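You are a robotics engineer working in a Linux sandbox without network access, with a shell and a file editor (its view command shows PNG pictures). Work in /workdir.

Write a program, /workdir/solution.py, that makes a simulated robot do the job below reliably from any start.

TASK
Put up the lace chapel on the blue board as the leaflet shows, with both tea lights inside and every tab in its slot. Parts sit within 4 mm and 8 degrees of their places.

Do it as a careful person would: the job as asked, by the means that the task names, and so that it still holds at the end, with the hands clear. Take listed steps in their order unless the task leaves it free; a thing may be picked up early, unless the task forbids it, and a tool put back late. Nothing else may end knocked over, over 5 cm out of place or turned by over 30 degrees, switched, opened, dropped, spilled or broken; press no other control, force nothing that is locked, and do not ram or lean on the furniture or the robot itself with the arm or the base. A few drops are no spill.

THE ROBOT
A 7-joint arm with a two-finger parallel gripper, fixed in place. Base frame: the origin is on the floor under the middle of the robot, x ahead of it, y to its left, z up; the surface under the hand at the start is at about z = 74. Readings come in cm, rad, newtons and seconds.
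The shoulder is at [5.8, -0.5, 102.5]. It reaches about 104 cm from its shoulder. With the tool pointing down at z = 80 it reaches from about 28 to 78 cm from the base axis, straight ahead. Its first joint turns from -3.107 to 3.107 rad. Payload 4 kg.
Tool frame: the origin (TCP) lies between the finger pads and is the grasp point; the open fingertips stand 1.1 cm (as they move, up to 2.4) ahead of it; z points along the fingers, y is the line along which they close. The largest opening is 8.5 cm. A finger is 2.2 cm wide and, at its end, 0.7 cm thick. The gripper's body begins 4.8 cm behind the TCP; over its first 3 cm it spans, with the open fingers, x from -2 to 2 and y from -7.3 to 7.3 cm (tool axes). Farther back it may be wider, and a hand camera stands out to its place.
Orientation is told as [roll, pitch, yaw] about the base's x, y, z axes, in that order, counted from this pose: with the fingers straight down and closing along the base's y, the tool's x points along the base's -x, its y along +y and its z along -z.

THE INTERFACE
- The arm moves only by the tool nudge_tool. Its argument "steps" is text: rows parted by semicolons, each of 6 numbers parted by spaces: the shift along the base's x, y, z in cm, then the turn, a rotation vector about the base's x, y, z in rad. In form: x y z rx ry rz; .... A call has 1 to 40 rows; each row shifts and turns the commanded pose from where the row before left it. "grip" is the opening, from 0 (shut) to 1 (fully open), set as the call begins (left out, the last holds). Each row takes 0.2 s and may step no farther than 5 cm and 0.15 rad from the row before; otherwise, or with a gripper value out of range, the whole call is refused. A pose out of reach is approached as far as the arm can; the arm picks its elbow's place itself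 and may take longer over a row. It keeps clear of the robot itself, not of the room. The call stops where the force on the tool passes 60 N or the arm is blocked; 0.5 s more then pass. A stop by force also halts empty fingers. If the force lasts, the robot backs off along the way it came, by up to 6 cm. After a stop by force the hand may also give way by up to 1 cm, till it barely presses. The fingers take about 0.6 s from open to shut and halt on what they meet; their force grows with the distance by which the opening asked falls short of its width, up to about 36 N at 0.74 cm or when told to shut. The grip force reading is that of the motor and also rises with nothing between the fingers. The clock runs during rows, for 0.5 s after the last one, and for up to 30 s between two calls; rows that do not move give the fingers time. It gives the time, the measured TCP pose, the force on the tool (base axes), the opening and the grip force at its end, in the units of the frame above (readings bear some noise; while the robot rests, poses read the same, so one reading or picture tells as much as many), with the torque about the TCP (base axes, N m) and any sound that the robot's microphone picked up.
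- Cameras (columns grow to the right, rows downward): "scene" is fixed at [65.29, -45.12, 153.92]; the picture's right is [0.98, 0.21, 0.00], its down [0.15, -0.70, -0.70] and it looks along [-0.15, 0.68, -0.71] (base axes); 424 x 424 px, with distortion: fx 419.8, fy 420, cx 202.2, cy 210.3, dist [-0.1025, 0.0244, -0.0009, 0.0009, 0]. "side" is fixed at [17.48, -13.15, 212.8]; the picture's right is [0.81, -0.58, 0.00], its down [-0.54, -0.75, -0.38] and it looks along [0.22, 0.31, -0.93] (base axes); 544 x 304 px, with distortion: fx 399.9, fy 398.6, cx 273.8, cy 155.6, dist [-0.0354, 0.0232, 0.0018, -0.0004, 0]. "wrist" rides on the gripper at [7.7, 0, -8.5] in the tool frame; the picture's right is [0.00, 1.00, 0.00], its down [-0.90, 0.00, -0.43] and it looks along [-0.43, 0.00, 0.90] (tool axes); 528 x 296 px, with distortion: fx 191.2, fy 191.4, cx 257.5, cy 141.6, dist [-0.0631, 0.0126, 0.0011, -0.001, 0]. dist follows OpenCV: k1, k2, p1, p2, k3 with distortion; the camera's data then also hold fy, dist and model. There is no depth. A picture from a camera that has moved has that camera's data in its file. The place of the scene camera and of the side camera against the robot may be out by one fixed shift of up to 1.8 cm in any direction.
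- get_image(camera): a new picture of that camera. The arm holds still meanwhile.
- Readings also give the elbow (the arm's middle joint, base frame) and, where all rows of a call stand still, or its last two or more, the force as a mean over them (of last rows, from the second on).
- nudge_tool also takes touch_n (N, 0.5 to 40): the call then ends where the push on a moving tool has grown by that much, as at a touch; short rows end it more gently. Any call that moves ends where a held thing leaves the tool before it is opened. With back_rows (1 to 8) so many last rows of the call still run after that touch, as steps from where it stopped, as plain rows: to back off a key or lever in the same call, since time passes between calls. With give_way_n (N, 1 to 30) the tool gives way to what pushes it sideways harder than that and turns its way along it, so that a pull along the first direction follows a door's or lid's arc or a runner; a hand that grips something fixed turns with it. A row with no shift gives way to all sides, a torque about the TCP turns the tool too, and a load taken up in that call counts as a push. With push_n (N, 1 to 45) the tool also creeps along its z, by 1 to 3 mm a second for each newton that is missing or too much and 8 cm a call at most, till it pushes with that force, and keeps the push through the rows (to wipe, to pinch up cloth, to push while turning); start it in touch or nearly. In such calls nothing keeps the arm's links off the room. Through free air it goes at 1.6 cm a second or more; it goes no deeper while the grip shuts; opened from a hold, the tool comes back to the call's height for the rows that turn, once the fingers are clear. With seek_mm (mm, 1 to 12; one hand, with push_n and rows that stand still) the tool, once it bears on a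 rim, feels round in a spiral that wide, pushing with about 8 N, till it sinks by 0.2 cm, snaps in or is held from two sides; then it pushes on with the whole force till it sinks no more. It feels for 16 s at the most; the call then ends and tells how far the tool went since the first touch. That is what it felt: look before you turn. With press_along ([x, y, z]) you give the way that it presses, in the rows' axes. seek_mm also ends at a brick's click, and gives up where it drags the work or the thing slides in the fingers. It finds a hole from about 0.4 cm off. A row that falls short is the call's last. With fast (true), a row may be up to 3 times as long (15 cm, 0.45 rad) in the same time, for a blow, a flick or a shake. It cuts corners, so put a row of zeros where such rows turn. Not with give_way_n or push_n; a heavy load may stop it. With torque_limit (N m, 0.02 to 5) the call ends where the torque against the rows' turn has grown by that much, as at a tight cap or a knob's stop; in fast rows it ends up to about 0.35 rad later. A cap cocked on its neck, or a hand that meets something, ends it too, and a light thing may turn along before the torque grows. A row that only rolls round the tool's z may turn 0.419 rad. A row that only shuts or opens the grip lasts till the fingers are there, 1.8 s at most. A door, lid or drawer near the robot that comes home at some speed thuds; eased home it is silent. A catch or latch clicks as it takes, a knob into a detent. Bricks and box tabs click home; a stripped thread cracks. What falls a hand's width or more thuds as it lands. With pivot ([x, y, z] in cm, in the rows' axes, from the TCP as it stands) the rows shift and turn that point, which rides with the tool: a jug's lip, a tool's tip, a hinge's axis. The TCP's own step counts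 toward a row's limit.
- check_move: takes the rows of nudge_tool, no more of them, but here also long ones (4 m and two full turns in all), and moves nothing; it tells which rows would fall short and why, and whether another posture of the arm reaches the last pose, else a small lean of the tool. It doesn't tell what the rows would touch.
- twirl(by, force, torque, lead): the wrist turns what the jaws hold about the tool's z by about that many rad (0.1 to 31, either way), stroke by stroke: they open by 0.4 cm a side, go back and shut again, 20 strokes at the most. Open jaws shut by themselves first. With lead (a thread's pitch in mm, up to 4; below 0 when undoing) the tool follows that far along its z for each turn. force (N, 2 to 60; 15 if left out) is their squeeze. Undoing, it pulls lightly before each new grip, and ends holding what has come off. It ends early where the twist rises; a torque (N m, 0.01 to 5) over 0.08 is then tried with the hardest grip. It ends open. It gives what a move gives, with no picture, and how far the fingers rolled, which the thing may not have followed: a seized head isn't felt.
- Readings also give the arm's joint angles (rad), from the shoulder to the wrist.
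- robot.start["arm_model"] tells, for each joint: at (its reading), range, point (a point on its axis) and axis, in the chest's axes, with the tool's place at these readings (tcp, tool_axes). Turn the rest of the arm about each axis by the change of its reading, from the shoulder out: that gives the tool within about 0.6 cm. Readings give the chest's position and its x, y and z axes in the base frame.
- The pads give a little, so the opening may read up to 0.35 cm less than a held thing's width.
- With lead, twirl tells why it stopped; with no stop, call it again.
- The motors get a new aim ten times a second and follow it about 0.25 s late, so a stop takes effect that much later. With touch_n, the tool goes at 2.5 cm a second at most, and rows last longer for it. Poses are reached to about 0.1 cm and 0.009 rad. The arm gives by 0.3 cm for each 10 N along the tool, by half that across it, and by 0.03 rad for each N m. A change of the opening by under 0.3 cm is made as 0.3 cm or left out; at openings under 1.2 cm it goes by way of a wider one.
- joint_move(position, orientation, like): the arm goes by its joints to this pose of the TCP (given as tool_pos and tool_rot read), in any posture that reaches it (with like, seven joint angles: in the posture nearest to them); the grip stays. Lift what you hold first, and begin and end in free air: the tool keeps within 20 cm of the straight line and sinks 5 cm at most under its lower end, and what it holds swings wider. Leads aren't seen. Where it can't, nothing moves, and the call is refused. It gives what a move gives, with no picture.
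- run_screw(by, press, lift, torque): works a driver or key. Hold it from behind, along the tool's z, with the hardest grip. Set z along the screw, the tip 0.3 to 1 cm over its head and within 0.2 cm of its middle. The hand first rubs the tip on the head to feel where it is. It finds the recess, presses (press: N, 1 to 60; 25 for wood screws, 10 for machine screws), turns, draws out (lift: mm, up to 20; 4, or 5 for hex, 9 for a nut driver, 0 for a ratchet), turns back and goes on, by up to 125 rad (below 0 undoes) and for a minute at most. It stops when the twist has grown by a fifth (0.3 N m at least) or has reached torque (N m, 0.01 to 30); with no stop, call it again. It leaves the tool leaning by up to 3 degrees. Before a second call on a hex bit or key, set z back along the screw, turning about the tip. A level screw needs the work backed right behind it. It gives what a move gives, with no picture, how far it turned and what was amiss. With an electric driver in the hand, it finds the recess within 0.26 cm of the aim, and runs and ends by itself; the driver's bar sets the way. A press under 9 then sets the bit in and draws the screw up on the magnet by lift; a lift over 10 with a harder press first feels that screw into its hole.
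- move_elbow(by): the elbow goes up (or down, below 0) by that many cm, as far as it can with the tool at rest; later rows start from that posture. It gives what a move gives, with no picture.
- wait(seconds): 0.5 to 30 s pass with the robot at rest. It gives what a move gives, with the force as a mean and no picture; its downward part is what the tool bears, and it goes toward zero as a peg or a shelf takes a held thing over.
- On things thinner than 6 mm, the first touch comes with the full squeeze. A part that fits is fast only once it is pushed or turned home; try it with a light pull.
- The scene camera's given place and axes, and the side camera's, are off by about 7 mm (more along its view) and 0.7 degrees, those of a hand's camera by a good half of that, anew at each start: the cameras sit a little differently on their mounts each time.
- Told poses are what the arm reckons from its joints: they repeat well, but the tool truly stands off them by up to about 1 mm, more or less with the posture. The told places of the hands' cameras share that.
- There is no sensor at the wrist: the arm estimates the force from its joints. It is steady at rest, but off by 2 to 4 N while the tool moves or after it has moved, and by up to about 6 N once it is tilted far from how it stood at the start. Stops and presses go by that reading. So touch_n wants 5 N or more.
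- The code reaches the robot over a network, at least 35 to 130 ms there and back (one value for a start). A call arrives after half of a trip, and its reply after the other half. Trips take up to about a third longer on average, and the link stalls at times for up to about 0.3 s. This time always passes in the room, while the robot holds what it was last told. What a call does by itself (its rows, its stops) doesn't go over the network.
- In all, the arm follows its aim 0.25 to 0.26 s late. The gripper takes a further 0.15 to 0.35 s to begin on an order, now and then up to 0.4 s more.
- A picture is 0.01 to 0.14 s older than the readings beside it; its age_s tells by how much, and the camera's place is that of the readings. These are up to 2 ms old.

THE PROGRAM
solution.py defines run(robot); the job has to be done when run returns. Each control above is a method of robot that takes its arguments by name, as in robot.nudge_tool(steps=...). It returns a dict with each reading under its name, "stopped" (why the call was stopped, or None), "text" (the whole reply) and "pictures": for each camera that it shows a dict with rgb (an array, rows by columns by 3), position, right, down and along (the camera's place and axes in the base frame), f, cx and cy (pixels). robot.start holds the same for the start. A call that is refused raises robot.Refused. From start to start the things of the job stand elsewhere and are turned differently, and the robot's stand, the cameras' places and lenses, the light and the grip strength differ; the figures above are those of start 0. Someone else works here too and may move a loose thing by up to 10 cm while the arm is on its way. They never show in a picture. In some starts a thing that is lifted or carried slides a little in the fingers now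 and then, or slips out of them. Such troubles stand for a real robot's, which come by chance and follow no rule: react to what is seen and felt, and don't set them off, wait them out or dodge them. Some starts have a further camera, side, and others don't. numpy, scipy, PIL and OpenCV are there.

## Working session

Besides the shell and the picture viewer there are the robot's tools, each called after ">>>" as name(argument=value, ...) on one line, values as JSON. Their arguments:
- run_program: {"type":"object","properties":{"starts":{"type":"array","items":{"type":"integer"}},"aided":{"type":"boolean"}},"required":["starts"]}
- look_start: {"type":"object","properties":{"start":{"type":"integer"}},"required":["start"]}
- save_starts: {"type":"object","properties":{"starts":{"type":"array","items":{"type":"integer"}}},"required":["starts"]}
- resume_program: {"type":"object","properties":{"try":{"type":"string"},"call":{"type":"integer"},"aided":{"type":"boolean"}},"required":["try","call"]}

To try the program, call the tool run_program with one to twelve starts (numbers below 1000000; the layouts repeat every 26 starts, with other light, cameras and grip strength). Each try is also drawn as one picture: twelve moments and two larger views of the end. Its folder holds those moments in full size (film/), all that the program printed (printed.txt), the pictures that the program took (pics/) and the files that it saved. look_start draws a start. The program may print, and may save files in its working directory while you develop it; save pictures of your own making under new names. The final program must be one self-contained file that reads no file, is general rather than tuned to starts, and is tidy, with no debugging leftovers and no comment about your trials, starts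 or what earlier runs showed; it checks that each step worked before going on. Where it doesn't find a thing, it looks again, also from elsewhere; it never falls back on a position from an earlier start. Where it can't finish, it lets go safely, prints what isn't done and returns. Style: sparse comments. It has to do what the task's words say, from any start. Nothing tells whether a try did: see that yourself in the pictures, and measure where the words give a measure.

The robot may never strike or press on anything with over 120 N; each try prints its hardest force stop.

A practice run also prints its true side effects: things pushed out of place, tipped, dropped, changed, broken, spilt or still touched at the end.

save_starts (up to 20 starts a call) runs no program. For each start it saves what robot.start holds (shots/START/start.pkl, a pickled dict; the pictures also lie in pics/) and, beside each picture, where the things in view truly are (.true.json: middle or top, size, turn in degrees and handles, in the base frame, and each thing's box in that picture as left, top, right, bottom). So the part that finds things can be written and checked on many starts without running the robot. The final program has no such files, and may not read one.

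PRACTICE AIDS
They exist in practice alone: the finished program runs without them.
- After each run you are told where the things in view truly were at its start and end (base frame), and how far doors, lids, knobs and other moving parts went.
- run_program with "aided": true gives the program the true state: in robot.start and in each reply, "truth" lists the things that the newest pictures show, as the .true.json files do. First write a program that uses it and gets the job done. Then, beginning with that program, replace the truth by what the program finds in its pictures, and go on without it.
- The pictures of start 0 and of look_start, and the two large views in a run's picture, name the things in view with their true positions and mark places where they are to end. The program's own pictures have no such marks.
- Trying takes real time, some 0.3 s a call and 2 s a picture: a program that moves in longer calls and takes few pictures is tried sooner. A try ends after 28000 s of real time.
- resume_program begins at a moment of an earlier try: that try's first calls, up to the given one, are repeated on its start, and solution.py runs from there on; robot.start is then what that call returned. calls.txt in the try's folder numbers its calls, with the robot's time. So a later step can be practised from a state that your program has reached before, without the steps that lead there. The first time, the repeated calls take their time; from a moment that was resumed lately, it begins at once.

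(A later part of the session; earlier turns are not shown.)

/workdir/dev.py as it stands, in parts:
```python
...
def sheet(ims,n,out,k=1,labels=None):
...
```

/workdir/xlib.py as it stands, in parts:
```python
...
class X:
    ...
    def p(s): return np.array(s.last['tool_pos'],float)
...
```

View /workdir/v/a.png

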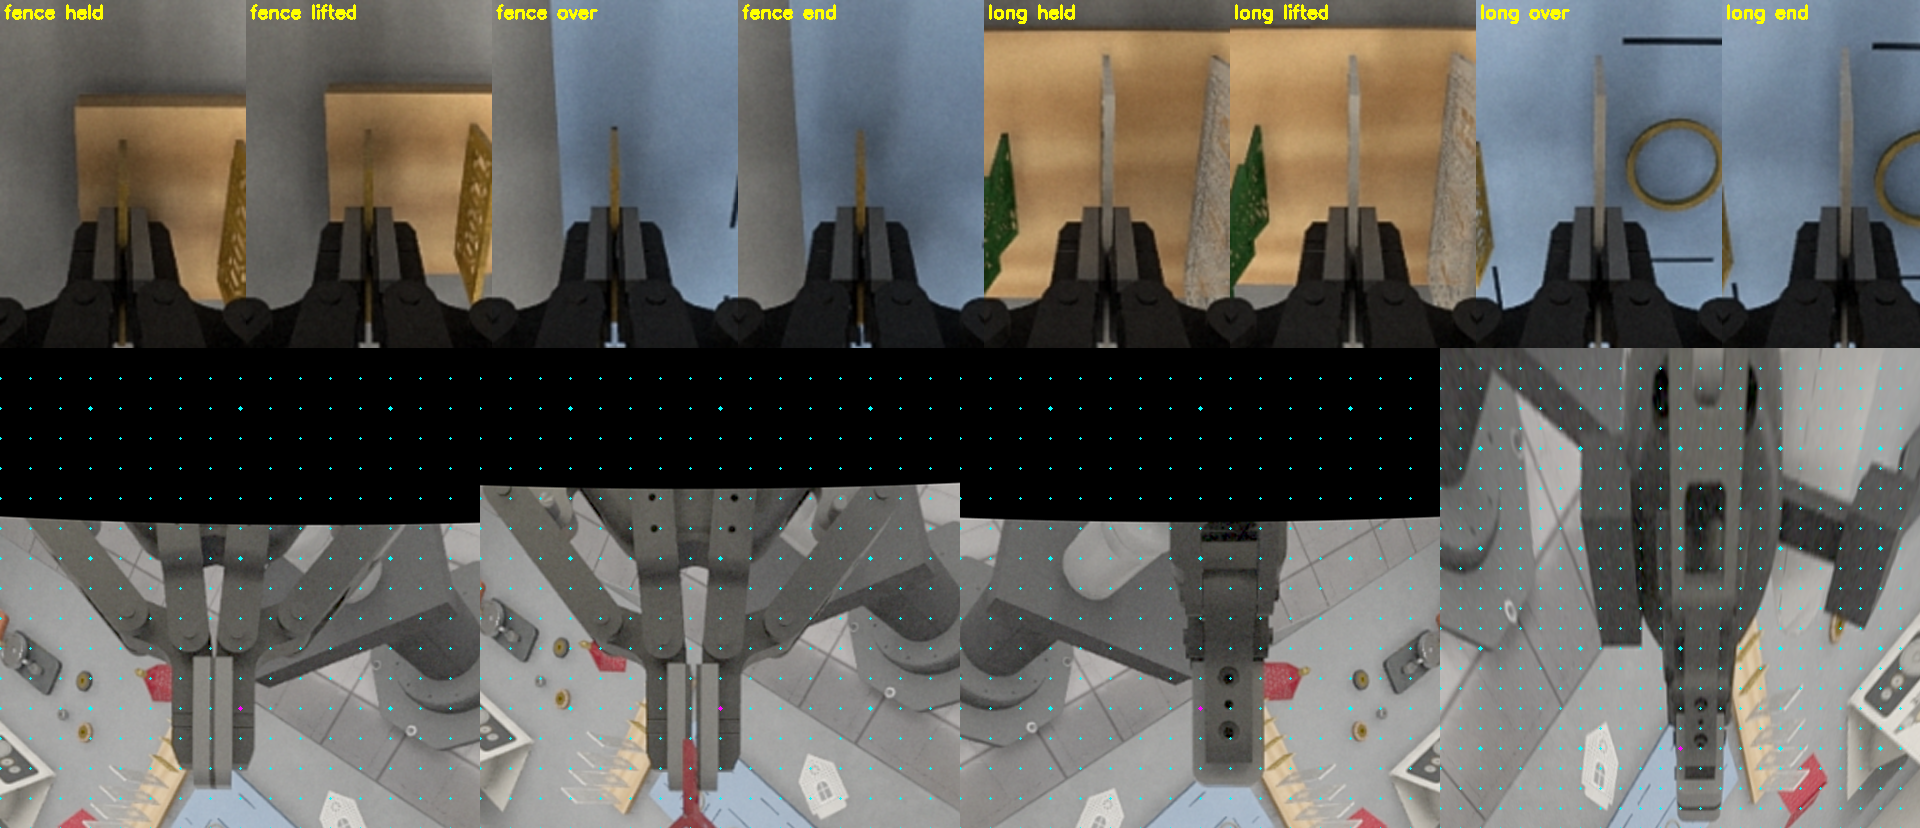

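```bash
cd /workdir && ls && cat dev.py && cat xlib.py && cat ba.py && cat body.py
```

```text
ba.py
body.py
dev.py
mont.py
pics
runs
shots
solution.py
start0
t1.py
v
xlib.py
import pickle,json,cv2,numpy as np,glob,os
def start(s): return pickle.load(open(f'/workdir/shots/{s}/start.pkl','rb'))
def truth(s):
    seen={}
    for c in ['scene','wrist','side']:
        try: d=json.load(open(f'/workdir/shots/{s}/pics/000_{c}.true.json'))
        except Exception: continue
        for t in d['things']: seen[(t['name'],tuple(t['centre']))]=t
    return list(seen.values())
def K(p): return np.array([[p['f'],0,p['cx']],[0,p.get('fy',p['f']),p['cy']],[0,0,1.]])
def Rc(p): return np.array([p['right'],p['down'],p['along']],float).T
def ray(p,uv):
    n=cv2.undistortPoints(np.array(uv,float).reshape(-1,1,2),K(p),np.array(p['dist'],float)).reshape(-1,2)
    d=np.c_[n,np.ones(len(n))]@Rc(p).T
    return d/np.linalg.norm(d,axis=1)[:,None]
def onz(p,uv,z):
    d=ray(p,uv); o=np.array(p['position'],float); return o+d*((z-o[2])/d[:,2])[:,None]
def tri(obs):
    A=np.zeros((3,3));b=np.zeros(3)
    for p,uv in obs:
        d=ray(p,uv)[0];M=np.eye(3)-np.outer(d,d);A+=M;b+=M@np.array(p['position'],float)
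    return np.linalg.solve(A,b)
def loadpic(path):
    p=json.load(open(path.replace('.png','.json'))); p['rgb']=cv2.imread(path)[:,:,::-1].copy(); return p
def sheet(ims,n,out,k=1,labels=None):
    ims=[cv2.resize(np.ascontiguousarray(i),None,fx=k,fy=k,interpolation=cv2.INTER_CUBIC) for i in ims]
    ims=[np.dstack([i]*3) if i.ndim==2 else i for i in ims]
    h=max(i.shape[0] for i in ims);w=max(i.shape[1] for i in ims)
    S=np.zeros((h*((len(ims)+n-1)//n),w*n,3),np.uint8)
    for j,i in enumerate(ims):
        i=np.clip(i,0,255).astype(np.uint8).copy()
        if labels: cv2.putText(i,str(labels[j]),(4,18),0,0.6,(255,255,0),2)
        S[j//n*h:j//n*h+i.shape[0],j%n*w:j%n*w+i.shape[1]]=i
    cv2.imwrite(out,S[:,:,::-1])
np.set_printoptions(precision=3,suppress=True,linewidth=200)
def proj(p,X):
    X=np.asarray(X,float); c=(X-np.array(p['position']))@Rc(p)
    x=c[...,0]/c[...,2];y=c[...,1]/c[...,2];k1,k2,p1,p2,k3=p['dist'];r=x*x+y*y;g=1+r*(k1+r*(k2+r*k3))
    return np.stack([(x*g+2*p1*x*y+p2*(r+2*x*x))*p['f']+p['cx'],(y*g+p1*(r+2*y*y)+2*p2*x*y)*p['fy']+p['cy']],-1)
def ortho(p,o,u,v,ur,vr,res):
    a,b=np.meshgrid(np.arange(ur[0],ur[1],1/res),np.arange(vr[1],vr[0],-1/res))
    uv=proj(p,np.array(o)+a[...,None]*np.array(u)+b[...,None]*np.array(v)).astype(np.float32)
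    return cv2.remap(p['rgb'],uv[...,0],uv[...,1],cv2.INTER_CUBIC)
def ax(deg): a=np.radians(deg); return np.array([np.cos(a),np.sin(a),0]),np.array([-np.sin(a),np.cos(a),0])
def grid(im,ur,vr,res,step=1):
    im=im.copy()
    for a in np.arange(np.ceil(ur[0]),ur[1],step):
        for b in np.arange(np.ceil(vr[0]),vr[1],step):
            cv2.circle(im,(int(round((a-ur[0])*res)),int(round((vr[1]-b)*res))),2 if (a%5==0 and b%5==0) else 1,(0,255,255) if (a or b) else (255,0,255),-1)
    return im
def og(p,o,u,v,ur,vr,res): return grid(ortho(p,o,u,v,ur,vr,res),ur,vr,res)
import numpy as np, cv2, pickle
from scipy.spatial.transform import Rotation as Rot
np.set_printoptions(precision=3,suppress=True,linewidth=200)
R0=np.diag([-1.,1,-1])
def Rz(a): return Rot.from_rotvec([0,0,a]).as_matrix()
def Ry(a): return Rot.from_rotvec([0,a,0]).as_matrix()
def Rx(a): return Rot.from_rotvec([a,0,0]).as_matrix()
CAM=np.array([7.7,0,-8.5])
class X:
    def __init__(s,robot):
        s.r=robot; s.last=robot.start; s.pics=[]
    @property
    def p(s): return np.array(s.last['tool_pos'],float)
    @property
    def R(s): return Rot.from_euler('xyz',s.last['tool_rot']).as_matrix()@R0
    def rows(s,p,R,step=4.5,turn=0.14):
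        d=np.array(p,float)-s.p; w=Rot.from_matrix(R@s.R.T).as_rotvec()
        n=max(1,int(np.ceil(max(np.linalg.norm(d)/step,np.linalg.norm(w)/turn))))
        return [np.r_[d,w]/n]*n
    def send(s,rows,**k):
        s.last=s.r.nudge_tool(steps='; '.join(' '.join('%.5f'%v for v in r) for r in rows),**k)
        return s.last
    def go(s,p,R=None,step=4.5,still=0,tag='',**k):
        R=s.R if R is None else R
        s.send(s.rows(p,R,step)+[np.zeros(6)]*still,**k)
        l=s.last
        print(tag,'t',l['time_s'],'p',s.p,'err',s.p-p,Rot.from_matrix(s.R@R.T).as_rotvec(),'F',l['force'],'M',l['moment'],'w',l['grip_width'],l['finger_force'],l['stopped'],l.get('sound',''))
        return l
    def pic(s,cam='wrist',tag=''):
        r=s.r.get_image(camera=cam); p=dict(r['pictures'][cam]); p['tag']=tag; p['cam']=cam
        for k in ('tool_pos','tool_rot','grip_width','joint angles'): p[k]=r.get(k,s.last.get(k))
        p['truth']=r.get('truth')
        s.pics.append(p); return r
    def save(s): pickle.dump(s.pics,open('pics.pkl','wb'))
def wrap(a): return (a+np.pi)%(2*np.pi)-np.pi
def down(yaw): return Rz(yaw)@R0
def azim(p): return np.arctan2(p[1],p[0]-6)
def posture(p,yaw):
    r=np.hypot(p[0]-6,p[1]); h=p[2]+30.95-102.48; d=min(np.hypot(r,h),73.4); a,b=42.08,31.43
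    q4=np.pi-np.arccos((a*a+b*b-d*d)/(2*a*b)); q2=np.arctan2(r,h)-np.arccos((a*a+d*d-b*b)/(2*a*d))
    return [azim(p),q2,0,q4,0,np.pi-q2-q4,wrap(yaw-azim(p)-np.pi)]
def jmove(x,p,yaw):
    q=posture(p,yaw)
    x.last=x.r.joint_move(position=[float(v) for v in p],orientation=[0,0,float(wrap(yaw))],like=[float(v) for v in q])
    print('jm',np.array(q),x.last['joint angles'],x.last['time_s'],x.last['stopped'])
def turn_to(x,p,yaw,**k):
    y0=x.last['tool_rot'][2]; q7=x.last['joint angles'][6]
    dy=wrap(yaw-azim(p)-np.pi)-wrap(y0-azim(x.p)-np.pi)+azim(p)-azim(x.p)
    if abs(dy)>2.5: x.go((x.p+np.array(p))/2,down(y0+dy/2))
    x.go(p,down(yaw),**k); print('   q',x.last['joint angles'])
def reach(p,R): return np.linalg.norm(np.array(p)-R[:,2]*30.95-[6,0,102.48])
def via(x,p,R,**k):
    yaw=np.arctan2(-R[1,0],-R[0,0]); y0=x.last['tool_rot'][2]
    dy=wrap(yaw-azim(p)-np.pi)-wrap(y0-azim(x.p)-np.pi)+azim(p)-azim(x.p)
    if abs(dy)>2.5:
        m=(x.p+np.array(p))/2; m[2]=max(m[2],94)
        while reach(m,R0)>71: m[:2]*=.98
        x.go(m,down(y0+dy/2))
    x.go(p,R,**k); print('   q',x.last['joint angles'])
def ax(deg): a=np.radians(deg); return np.array([np.cos(a),np.sin(a),0]),np.array([-np.sin(a),np.cos(a),0])
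class Y(X):
    def __init__(s,robot):
        X.__init__(s,robot); s.sync()
    def sync(s): s.ap=s.p; s.aR=s.R; s.n=1; s.m=1
    def to(s,p,R=None,step=4.5,still=0,free=True,**k):
        R=s.aR if R is None else R; p=np.array(p,float)
        d=p-s.ap; w=Rot.from_matrix(R@s.aR.T).as_rotvec()
        n=max(1,int(np.ceil(max(np.linalg.norm(d)/step,np.linalg.norm(w)/.14))))
        s.send([np.r_[d,w]/n]*n+[np.zeros(6)]*still,**k); s.ap=p.copy(); s.aR=R
        if s.last['stopped']: print(s.last['stopped']); s.sync()
        elif free:
            if np.linalg.norm(d)>.2: s.n+=1; s.ap=s.ap+(s.p-s.ap)/s.n
            if np.linalg.norm(w)>.02: s.m+=1; s.aR=Rot.from_rotvec(Rot.from_matrix(s.R@R.T).as_rotvec()/s.m).as_matrix()@R
        if 'sound' in s.last['text']: print([l for l in s.last['text'].split('\n') if 'sound' in l])
    def show(s,tag,p,R,L):
        e=R.T@(s.p+s.R[:,2]*L-p-R[:,2]*L); w=Rot.from_matrix(R.T@s.R).as_rotvec()
        print(tag,'tip err %5.2f %5.2f %5.2f'%tuple(e),'rot %3.0f %3.0f %3.0f'%tuple(w*1000),'F %5.1f %5.1f %5.1f'%tuple(R.T@s.last['force']),'M %5.2f %5.2f %5.2f'%tuple(R.T@s.last['moment']),s.last['grip_width'])
Z=np.array([0,0,1.])
from dev import *
from scipy.optimize import least_squares
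from scipy.spatial.transform import Rotation as Rot
from scipy.ndimage import map_coordinates
SL=np.array([(3.9,6.4,0,8.6),(3.9,-.8,0,8.6),(-1.6,2.8,90,5.05),(9.4,2.8,90,5.05),(-6.8,5.6,0,3.45),(-6.8,0,0,3.45),(-9.6,2.8,90,3.45),(-4,2.8,90,3.45),
(-12,-6.2,0,4.35),(-5.6,-6.2,0,4.35),(5.6,-6.2,0,4.35),(12,-6.2,0,4.35),(-13.4,4.5,0,2.05),(13.4,5.5,0,2.05),(13.4,-.5,0,2.05)])
def corr(p,d,I=None):
    q=dict(p); R=Rot.from_matrix(Rc(p)).as_matrix(); q['position']=np.array(p['position'])+R@d[:3]; R=R@Rot.from_rotvec(d[3:6]).as_matrix()
    q['right'],q['down'],q['along']=R.T
    if I is not None:
        q['f']=p['f']+I[0];q['fy']=p['fy']+I[1];q['cx']=p['cx']+I[2];q['cy']=p['cy']+I[3];q['dist']=np.array(p['dist'])+np.r_[I[4:8],0]
    return q
def W(b,xy):
    u,v=ax(np.degrees(b[3])); xy=np.asarray(xy); return b[:3]+xy[...,:1]*u+xy[...,1:2]*v
def samp(im,uv): return map_coordinates(im,[uv[...,1],uv[...,0]],order=1,cval=np.nan)
def measure(q,b,half=.55):
    rgb=q['rgb'].astype(float); g=rgb[...,1:].mean(-1); blue=(rgb[...,2]-rgb[...,0])/(rgb.sum(-1)+30)
    out=[]
    for i,(x,y,a,L) in enumerate(SL):
        u,v=[w[:2] for w in ax(a)]; t=np.linspace(-half,half,45)
        n=max(1,int((L-.9)/.8))
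        for s in (np.arange(n)-(n-1)/2)*.8:
            G=np.array([x,y])+(s+np.linspace(-.4,.4,9))[:,None,None]*u+t[None,:,None]*v
            uv=proj(q,W(b,G)); pr=samp(g,uv).mean(0); bl=samp(blue,uv)
            if np.isnan(pr).any() or bl[:,[0,-1]].min()<.07: continue
            bg=np.linspace(pr[:3].mean(),pr[-3:].mean(),45); d=1-pr/bg
            if d.max()<.3: continue
            w=np.clip(d-.3*d.max(),0,None); c=(w*t).sum()/w.sum()
            out.append((i,0,*proj(q,W(b,np.array([x,y])+s*u+c*v)),d.sum()*(t[1]-t[0]),d.max()))
        for e in (-1,1):
            G=np.array([x,y])+e*(L/2+t)[None,:,None]*u+np.linspace(-.1,.1,5)[:,None,None]*v
            uv=proj(q,W(b,G)); pr=samp(g,uv).mean(0); bl=samp(blue,uv)
            if np.isnan(pr).any() or bl[:,-1].min()<.07: continue
            lo,hi=pr[:8].mean(),pr[-8:].mean()
            if lo>.6*hi or pr[:10].std()>.1*(hi-lo): continue
            c=half-np.clip((pr-lo)/(hi-lo),0,1).mean()*2*half
            out.append((i,e,*proj(q,W(b,np.array([x,y])+e*(L/2+c)*u)),0,0))
    return np.array(out)
def resid(q,b,m,S):
    X=onz(q,m[:,2:4],b[2])-b[:3]; u,v=ax(np.degrees(b[3])); s=S[m[:,0].astype(int)]
    dx=X@u-s[:,0]; dy=X@v-s[:,1]; al=np.where(s[:,2]==0,dx,dy); ac=np.where(s[:,2]==0,dy,-dx)
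    return np.where(m[:,1]==0,ac,al-m[:,1]*s[:,3]/2)
if __name__=='__main__':
  P=[p for p in pickle.load(open('runs/005_start7/pics.pkl','rb')) if p['tag']=='board']
  x=np.r_[45.7,26.4,75.6,np.radians(-40),np.zeros(6),np.zeros(8)]
  for it in range(4):
    M=[measure(corr(p,x[4:10],x[10:18]),x[:4],.7 if it<1 else .5) for p in P]
    f=lambda x:np.concatenate([resid(corr(p,x[4:10],x[10:18]),x[:4],m,SL) for p,m in zip(P,M)]+[x[10:18]*(1000 if it<3 else 0)])
    r=least_squares(f,x,loss='soft_l1',f_scale=.03,x_scale='jac'); x=r.x; print(x[:4],np.degrees(x[3]),x[4:7],x[7:10]*1000,x[10:],r.fun.std(),len(r.fun))
  # free views
  n=len(P)
  for wI in (1000,0):
    def g(y):
        S=SL.copy(); S[:,[0,1,3]]+=y[18:63].reshape(15,3); D=y[63:].reshape(n,6)
        return np.concatenate([resid(corr(p,y[4:10]+d,y[10:18]),y[:4],m,S) for p,m,d in zip(P,M,D)]+[y[10:18]*wI,(y[18:63].reshape(15,3)*[.3,.3,.01]).ravel(),(D*.012/[.03,.03,.03,.001,.001,.001]).ravel()])
    y0=np.r_[x,np.zeros(45+6*n)]
    r=least_squares(g,y0,loss='soft_l1',f_scale=.02,x_scale='jac'); y=r.x
    print(y[:4],y[4:7],y[7:10]*1000,y[10:14],y[14:18]*1000,r.fun.std(),np.median(abs(r.fun))*1.48); print((SL[:,[0,1,3]]+y[18:63].reshape(15,3)).T); print(y[63:].reshape(n,6)*[1,1,1,1000,1000,1000])
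  print([np.round(np.percentile(m[m[:,1]==0][:,4],[10,50,90]),2) for m in M])
def run(robot):
    x=Y(robot)
    x.to(x.p+[0,0,3])
    A=np.array([28.1,42.3,0]);B=np.array([67.2,9.6,0]); O=np.array([45.763,26.303,0]); u,v=ax(-39.7)
    items=[('fence',A-13.3*ax(45.2)[0],315.2,79.0,(5.6,-6.2)),('long',B,306.6,80.6,(3.9,-.8))]
    for name,c,yaw,z,sl in items:
        R=down(np.radians(yaw)); g=np.r_[c[:2],z]; L=z-74.6
        x.to(np.r_[c[:2],95],R,grip=2/8.5); x.to(g+3*Z); x.to(g,R,step=1); x.show('open',g,R,L)
        x.to(g,grip=0,free=False); x.show('shut',g,R,L); x.pic('wrist',name+' held')
        for h in np.arange(.2,1.7,.2):
            x.to(g+h*Z,free=False); x.show('lift %.1f'%h,g+h*Z,R,L)
        x.pic('wrist',name+' lifted'); x.to(np.r_[c[:2],95])
        R=down(np.radians(-39.7)); t=O+sl[0]*u+sl[1]*v+z*Z
        x.to(np.r_[t[:2],95],R); x.to(t+3*Z,R); x.pic('wrist',name+' over')
        tests=[(0,d,0) for d in (0,.05,.1,.15,.2,-.05,-.1,-.15,-.2)]+[(.15,0,0),(-.15,0,0)] if name=='fence' else [(0,0,0),(0,0,.02),(0,0,-.02),(0,.1,0),(0,-.1,0)]
        for a,b,w in tests+[(0,0,0)]:
            p=t+R[:,0]*a+R[:,1]*b; print('test',a,b,w)
            x.to(p+1.7*Z,R@Rz(w)); x.show('   top',t+1.7*Z,R,L); f0=x.last['force'][2]
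            for h in (1.3,1.1,.9,.7,.4,0):
                x.to(p+h*Z,free=False); x.show('   %.1f'%h,t+h*Z,R,L)
                if x.last['force'][2]-f0>6: break
            x.to(p+1.7*Z,step=.3,free=False)
        x.pic('wrist',name+' end')
        x.to(t,step=.2,free=False); x.to(t,grip=2/8.5,free=False); x.to(np.r_[t[:2],95])
    x.save()
```

View /workdir/start0/pics/000_scene.png

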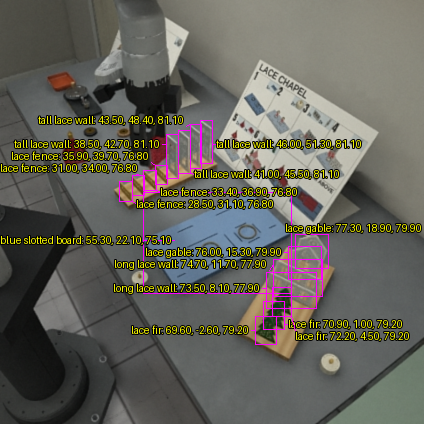

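View /workdir/start0/pics/000_wrist.png

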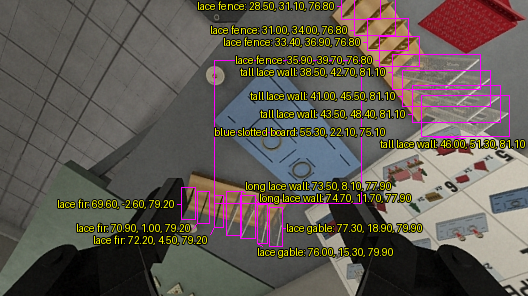

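```bash
cd /workdir && ls -lt v | head -50; ls runs runs/008_start7 runs/008_start7/pics | head -120
```

```text
total 2704
-rw-r--r-- 1 agent agent 1777598 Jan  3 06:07 a.png
-rw-r--r-- 1 agent agent  990345 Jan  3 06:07 b.png
runs:
002_start1
004_start22
005_start7
006_start7
007_start7
008_start7
009_start7

runs/008_start7:
calls.txt
film
film.png
pics
pics.pkl
printed.txt
solution.py

runs/008_start7/pics:
000_scene.json
000_scene.png
000_side.json
000_side.png
000_wrist.json
000_wrist.png
005_wrist.json
005_wrist.png
008_wrist.json
008_wrist.png
011_wrist.json
011_wrist.png
017_scene.json
017_scene.png
018_wrist.json
018_wrist.png
034_wrist.json
034_wrist.png
037_wrist.json
037_wrist.png
040_wrist.json
040_wrist.png
046_scene.json
046_scene.png
047_wrist.json
047_wrist.png
049_scene.json
049_scene.png
064_wrist.json
064_wrist.png
068_wrist.json
068_wrist.png
070_wrist.json
070_wrist.png
077_scene.json
077_scene.png
078_wrist.json
078_wrist.png
093_wrist.json
093_wrist.png
096_wrist.json
096_wrist.png
099_wrist.json
099_wrist.png
105_scene.json
105_scene.png
106_wrist.json
106_wrist.png
120_wrist.json
120_wrist.png
124_wrist.json
124_wrist.png
126_wrist.json
126_wrist.png
132_scene.json
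132_scene.png
133_wrist.json
133_wrist.png
147_wrist.json
147_wrist.png
150_wrist.json
150_wrist.png
152_wrist.json
152_wrist.png
158_scene.json
158_scene.png
159_wrist.json
159_wrist.png
161_scene.json
161_scene.png
163_scene.json
163_scene.png
177_wrist.json
177_wrist.png
180_wrist.json
180_wrist.png
182_wrist.json
182_wrist.png
188_scene.json
188_scene.png
189_wrist.json
189_wrist.png
191_scene.json
191_scene.png
193_scene.json
193_scene.png
206_wrist.json
206_wrist.png
209_wrist.json
209_wrist.png
212_wrist.json
212_wrist.png
217_scene.json
217_scene.png
218_wrist.json
218_wrist.png
```

```bash
cd /workdir && python3 -c "
from dev import *
P=pickle.load(open('runs/004_start22/pics.pkl','rb'))
print([(i,p['tag'],p['cam']) for i,p in enumerate(P)])
sheet([p['rgb'] for p in P if p['cam']=='wrist'][:6],2,'v/a.png',1.6)
P=pickle.load(open('runs/008_start7/pics.pkl','rb'))
print([(i,p['tag'],p['cam']) for i,p in enumerate(P)])
W=[p for p in P if p['cam']=='wrist']
sheet([p['rgb'] for p in W[:20]],4,'v/b.png',.9,[p['tag'] for p in W])
P=pickle.load(open('runs/007_start7/pics.pkl','rb'))
print([(i,p['tag'],p['cam']) for i,p in enumerate(P)])
W=[p for p in P if p['cam']=='wrist']
sheet([p['rgb'] for p in W[:24]],4,'v/c.png',.9,[p['tag'] for p in W])
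"
```

```text
[(0, '', 'wrist'), (1, '', 'wrist'), (2, '', 'wrist'), (3, '', 'wrist'), (4, '', 'wrist'), (5, '', 'wrist'), (6, '', 'wrist'), (7, '', 'wrist'), (8, '', 'wrist'), (9, '', 'wrist'), (10, '', 'scene')]
[(0, 'fence above', 'wrist'), (1, 'fence held', 'wrist'), (2, 'fence lifted', 'wrist'), (3, 'fence', 'scene'), (4, 'fence shown', 'wrist'), (5, 'tall above', 'wrist'), (6, 'tall held', 'wrist'), (7, 'tall lifted', 'wrist'), (8, 'tall', 'scene'), (9, 'tall shown', 'wrist'), (10, 'tall', 'scene'), (11, 'fir above', 'wrist'), (12, 'fir held', 'wrist'), (13, 'fir lifted', 'wrist'), (14, 'fir', 'scene'), (15, 'fir shown', 'wrist'), (16, 'long above', 'wrist'), (17, 'long held', 'wrist'), (18, 'long lifted', 'wrist'), (19, 'long', 'scene'), (20, 'long shown', 'wrist'), (21, 'gable above', 'wrist'), (22, 'gable held', 'wrist'), (23, 'gable lifted', 'wrist'), (24, 'gable', 'scene'), (25, 'gable shown', 'wrist'), (26, 'roof above', 'wrist'), (27, 'roof held', 'wrist'), (28, 'roof lifted', 'wrist'), (29, 'roof', 'scene'), (30, 'roof shown', 'wrist'), (31, 'roof', 'scene'), (32, 'roof', 'scene'), (33, 'spire above', 'wrist'), (34, 'spire held', 'wrist'), (35, 'spire lifted', 'wrist'), (36, 'spire', 'scene'), (37, 'spire shown', 'wrist'), (38, 'spire', 'scene'), (39, 'spire', 'scene'), (40, 'tea above', 'wrist'), (41, 'tea held', 'wrist'), (42, 'tea lifted', 'wrist'), (43, 'tea', 'scene'), (44, 'tea shown', 'wrist')]
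[(0, 'spire', 'wrist'), (1, 'spire', 'wrist'), (2, 'spire', 'wrist'), (3, 'spire', 'wrist'), (4, 'spire', 'wrist'), (5, 'spire', 'wrist'), (6, 'roof', 'wrist'), (7, 'roof', 'wrist'), (8, 'roof', 'wrist'), (9, 'roof', 'wrist'), (10, 'roof', 'wrist'), (11, 'roof', 'wrist'), (12, 'rackA', 'wrist'), (13, 'rackA', 'wrist'), (14, 'rackA', 'wrist'), (15, 'rackA', 'wrist'), (16, 'rackA', 'wrist'), (17, 'rackA', 'wrist'), (18, 'rackA', 'wrist'), (19, 'rackA', 'wrist'), (20, 'rackA', 'wrist'), (21, 'rackA', 'wrist'), (22, 'rackA', 'wrist'), (23, 'rackA', 'wrist'), (24, 'rackB', 'wrist'), (25, 'rackB', 'wrist'), (26, 'rackB', 'wrist'), (27, 'rackB', 'wrist'), (28, 'rackB', 'wrist'), (29, 'rackB', 'wrist'), (30, 'rackB', 'wrist'), (31, 'rackB', 'wrist'), (32, 'rackB', 'wrist'), (33, 'rackB', 'wrist'), (34, 'rackB', 'wrist'), (35, 'rackB', 'wrist'), (36, 'rackB', 'wrist'), (37, 'rackB', 'wrist'), (38, 'rackB', 'wrist'), (39, 'rackB', 'wrist'), (40, 'tea', 'wrist'), (41, 'tea', 'wrist'), (42, 'tea', 'wrist'), (43, 'tea', 'wrist')]
```

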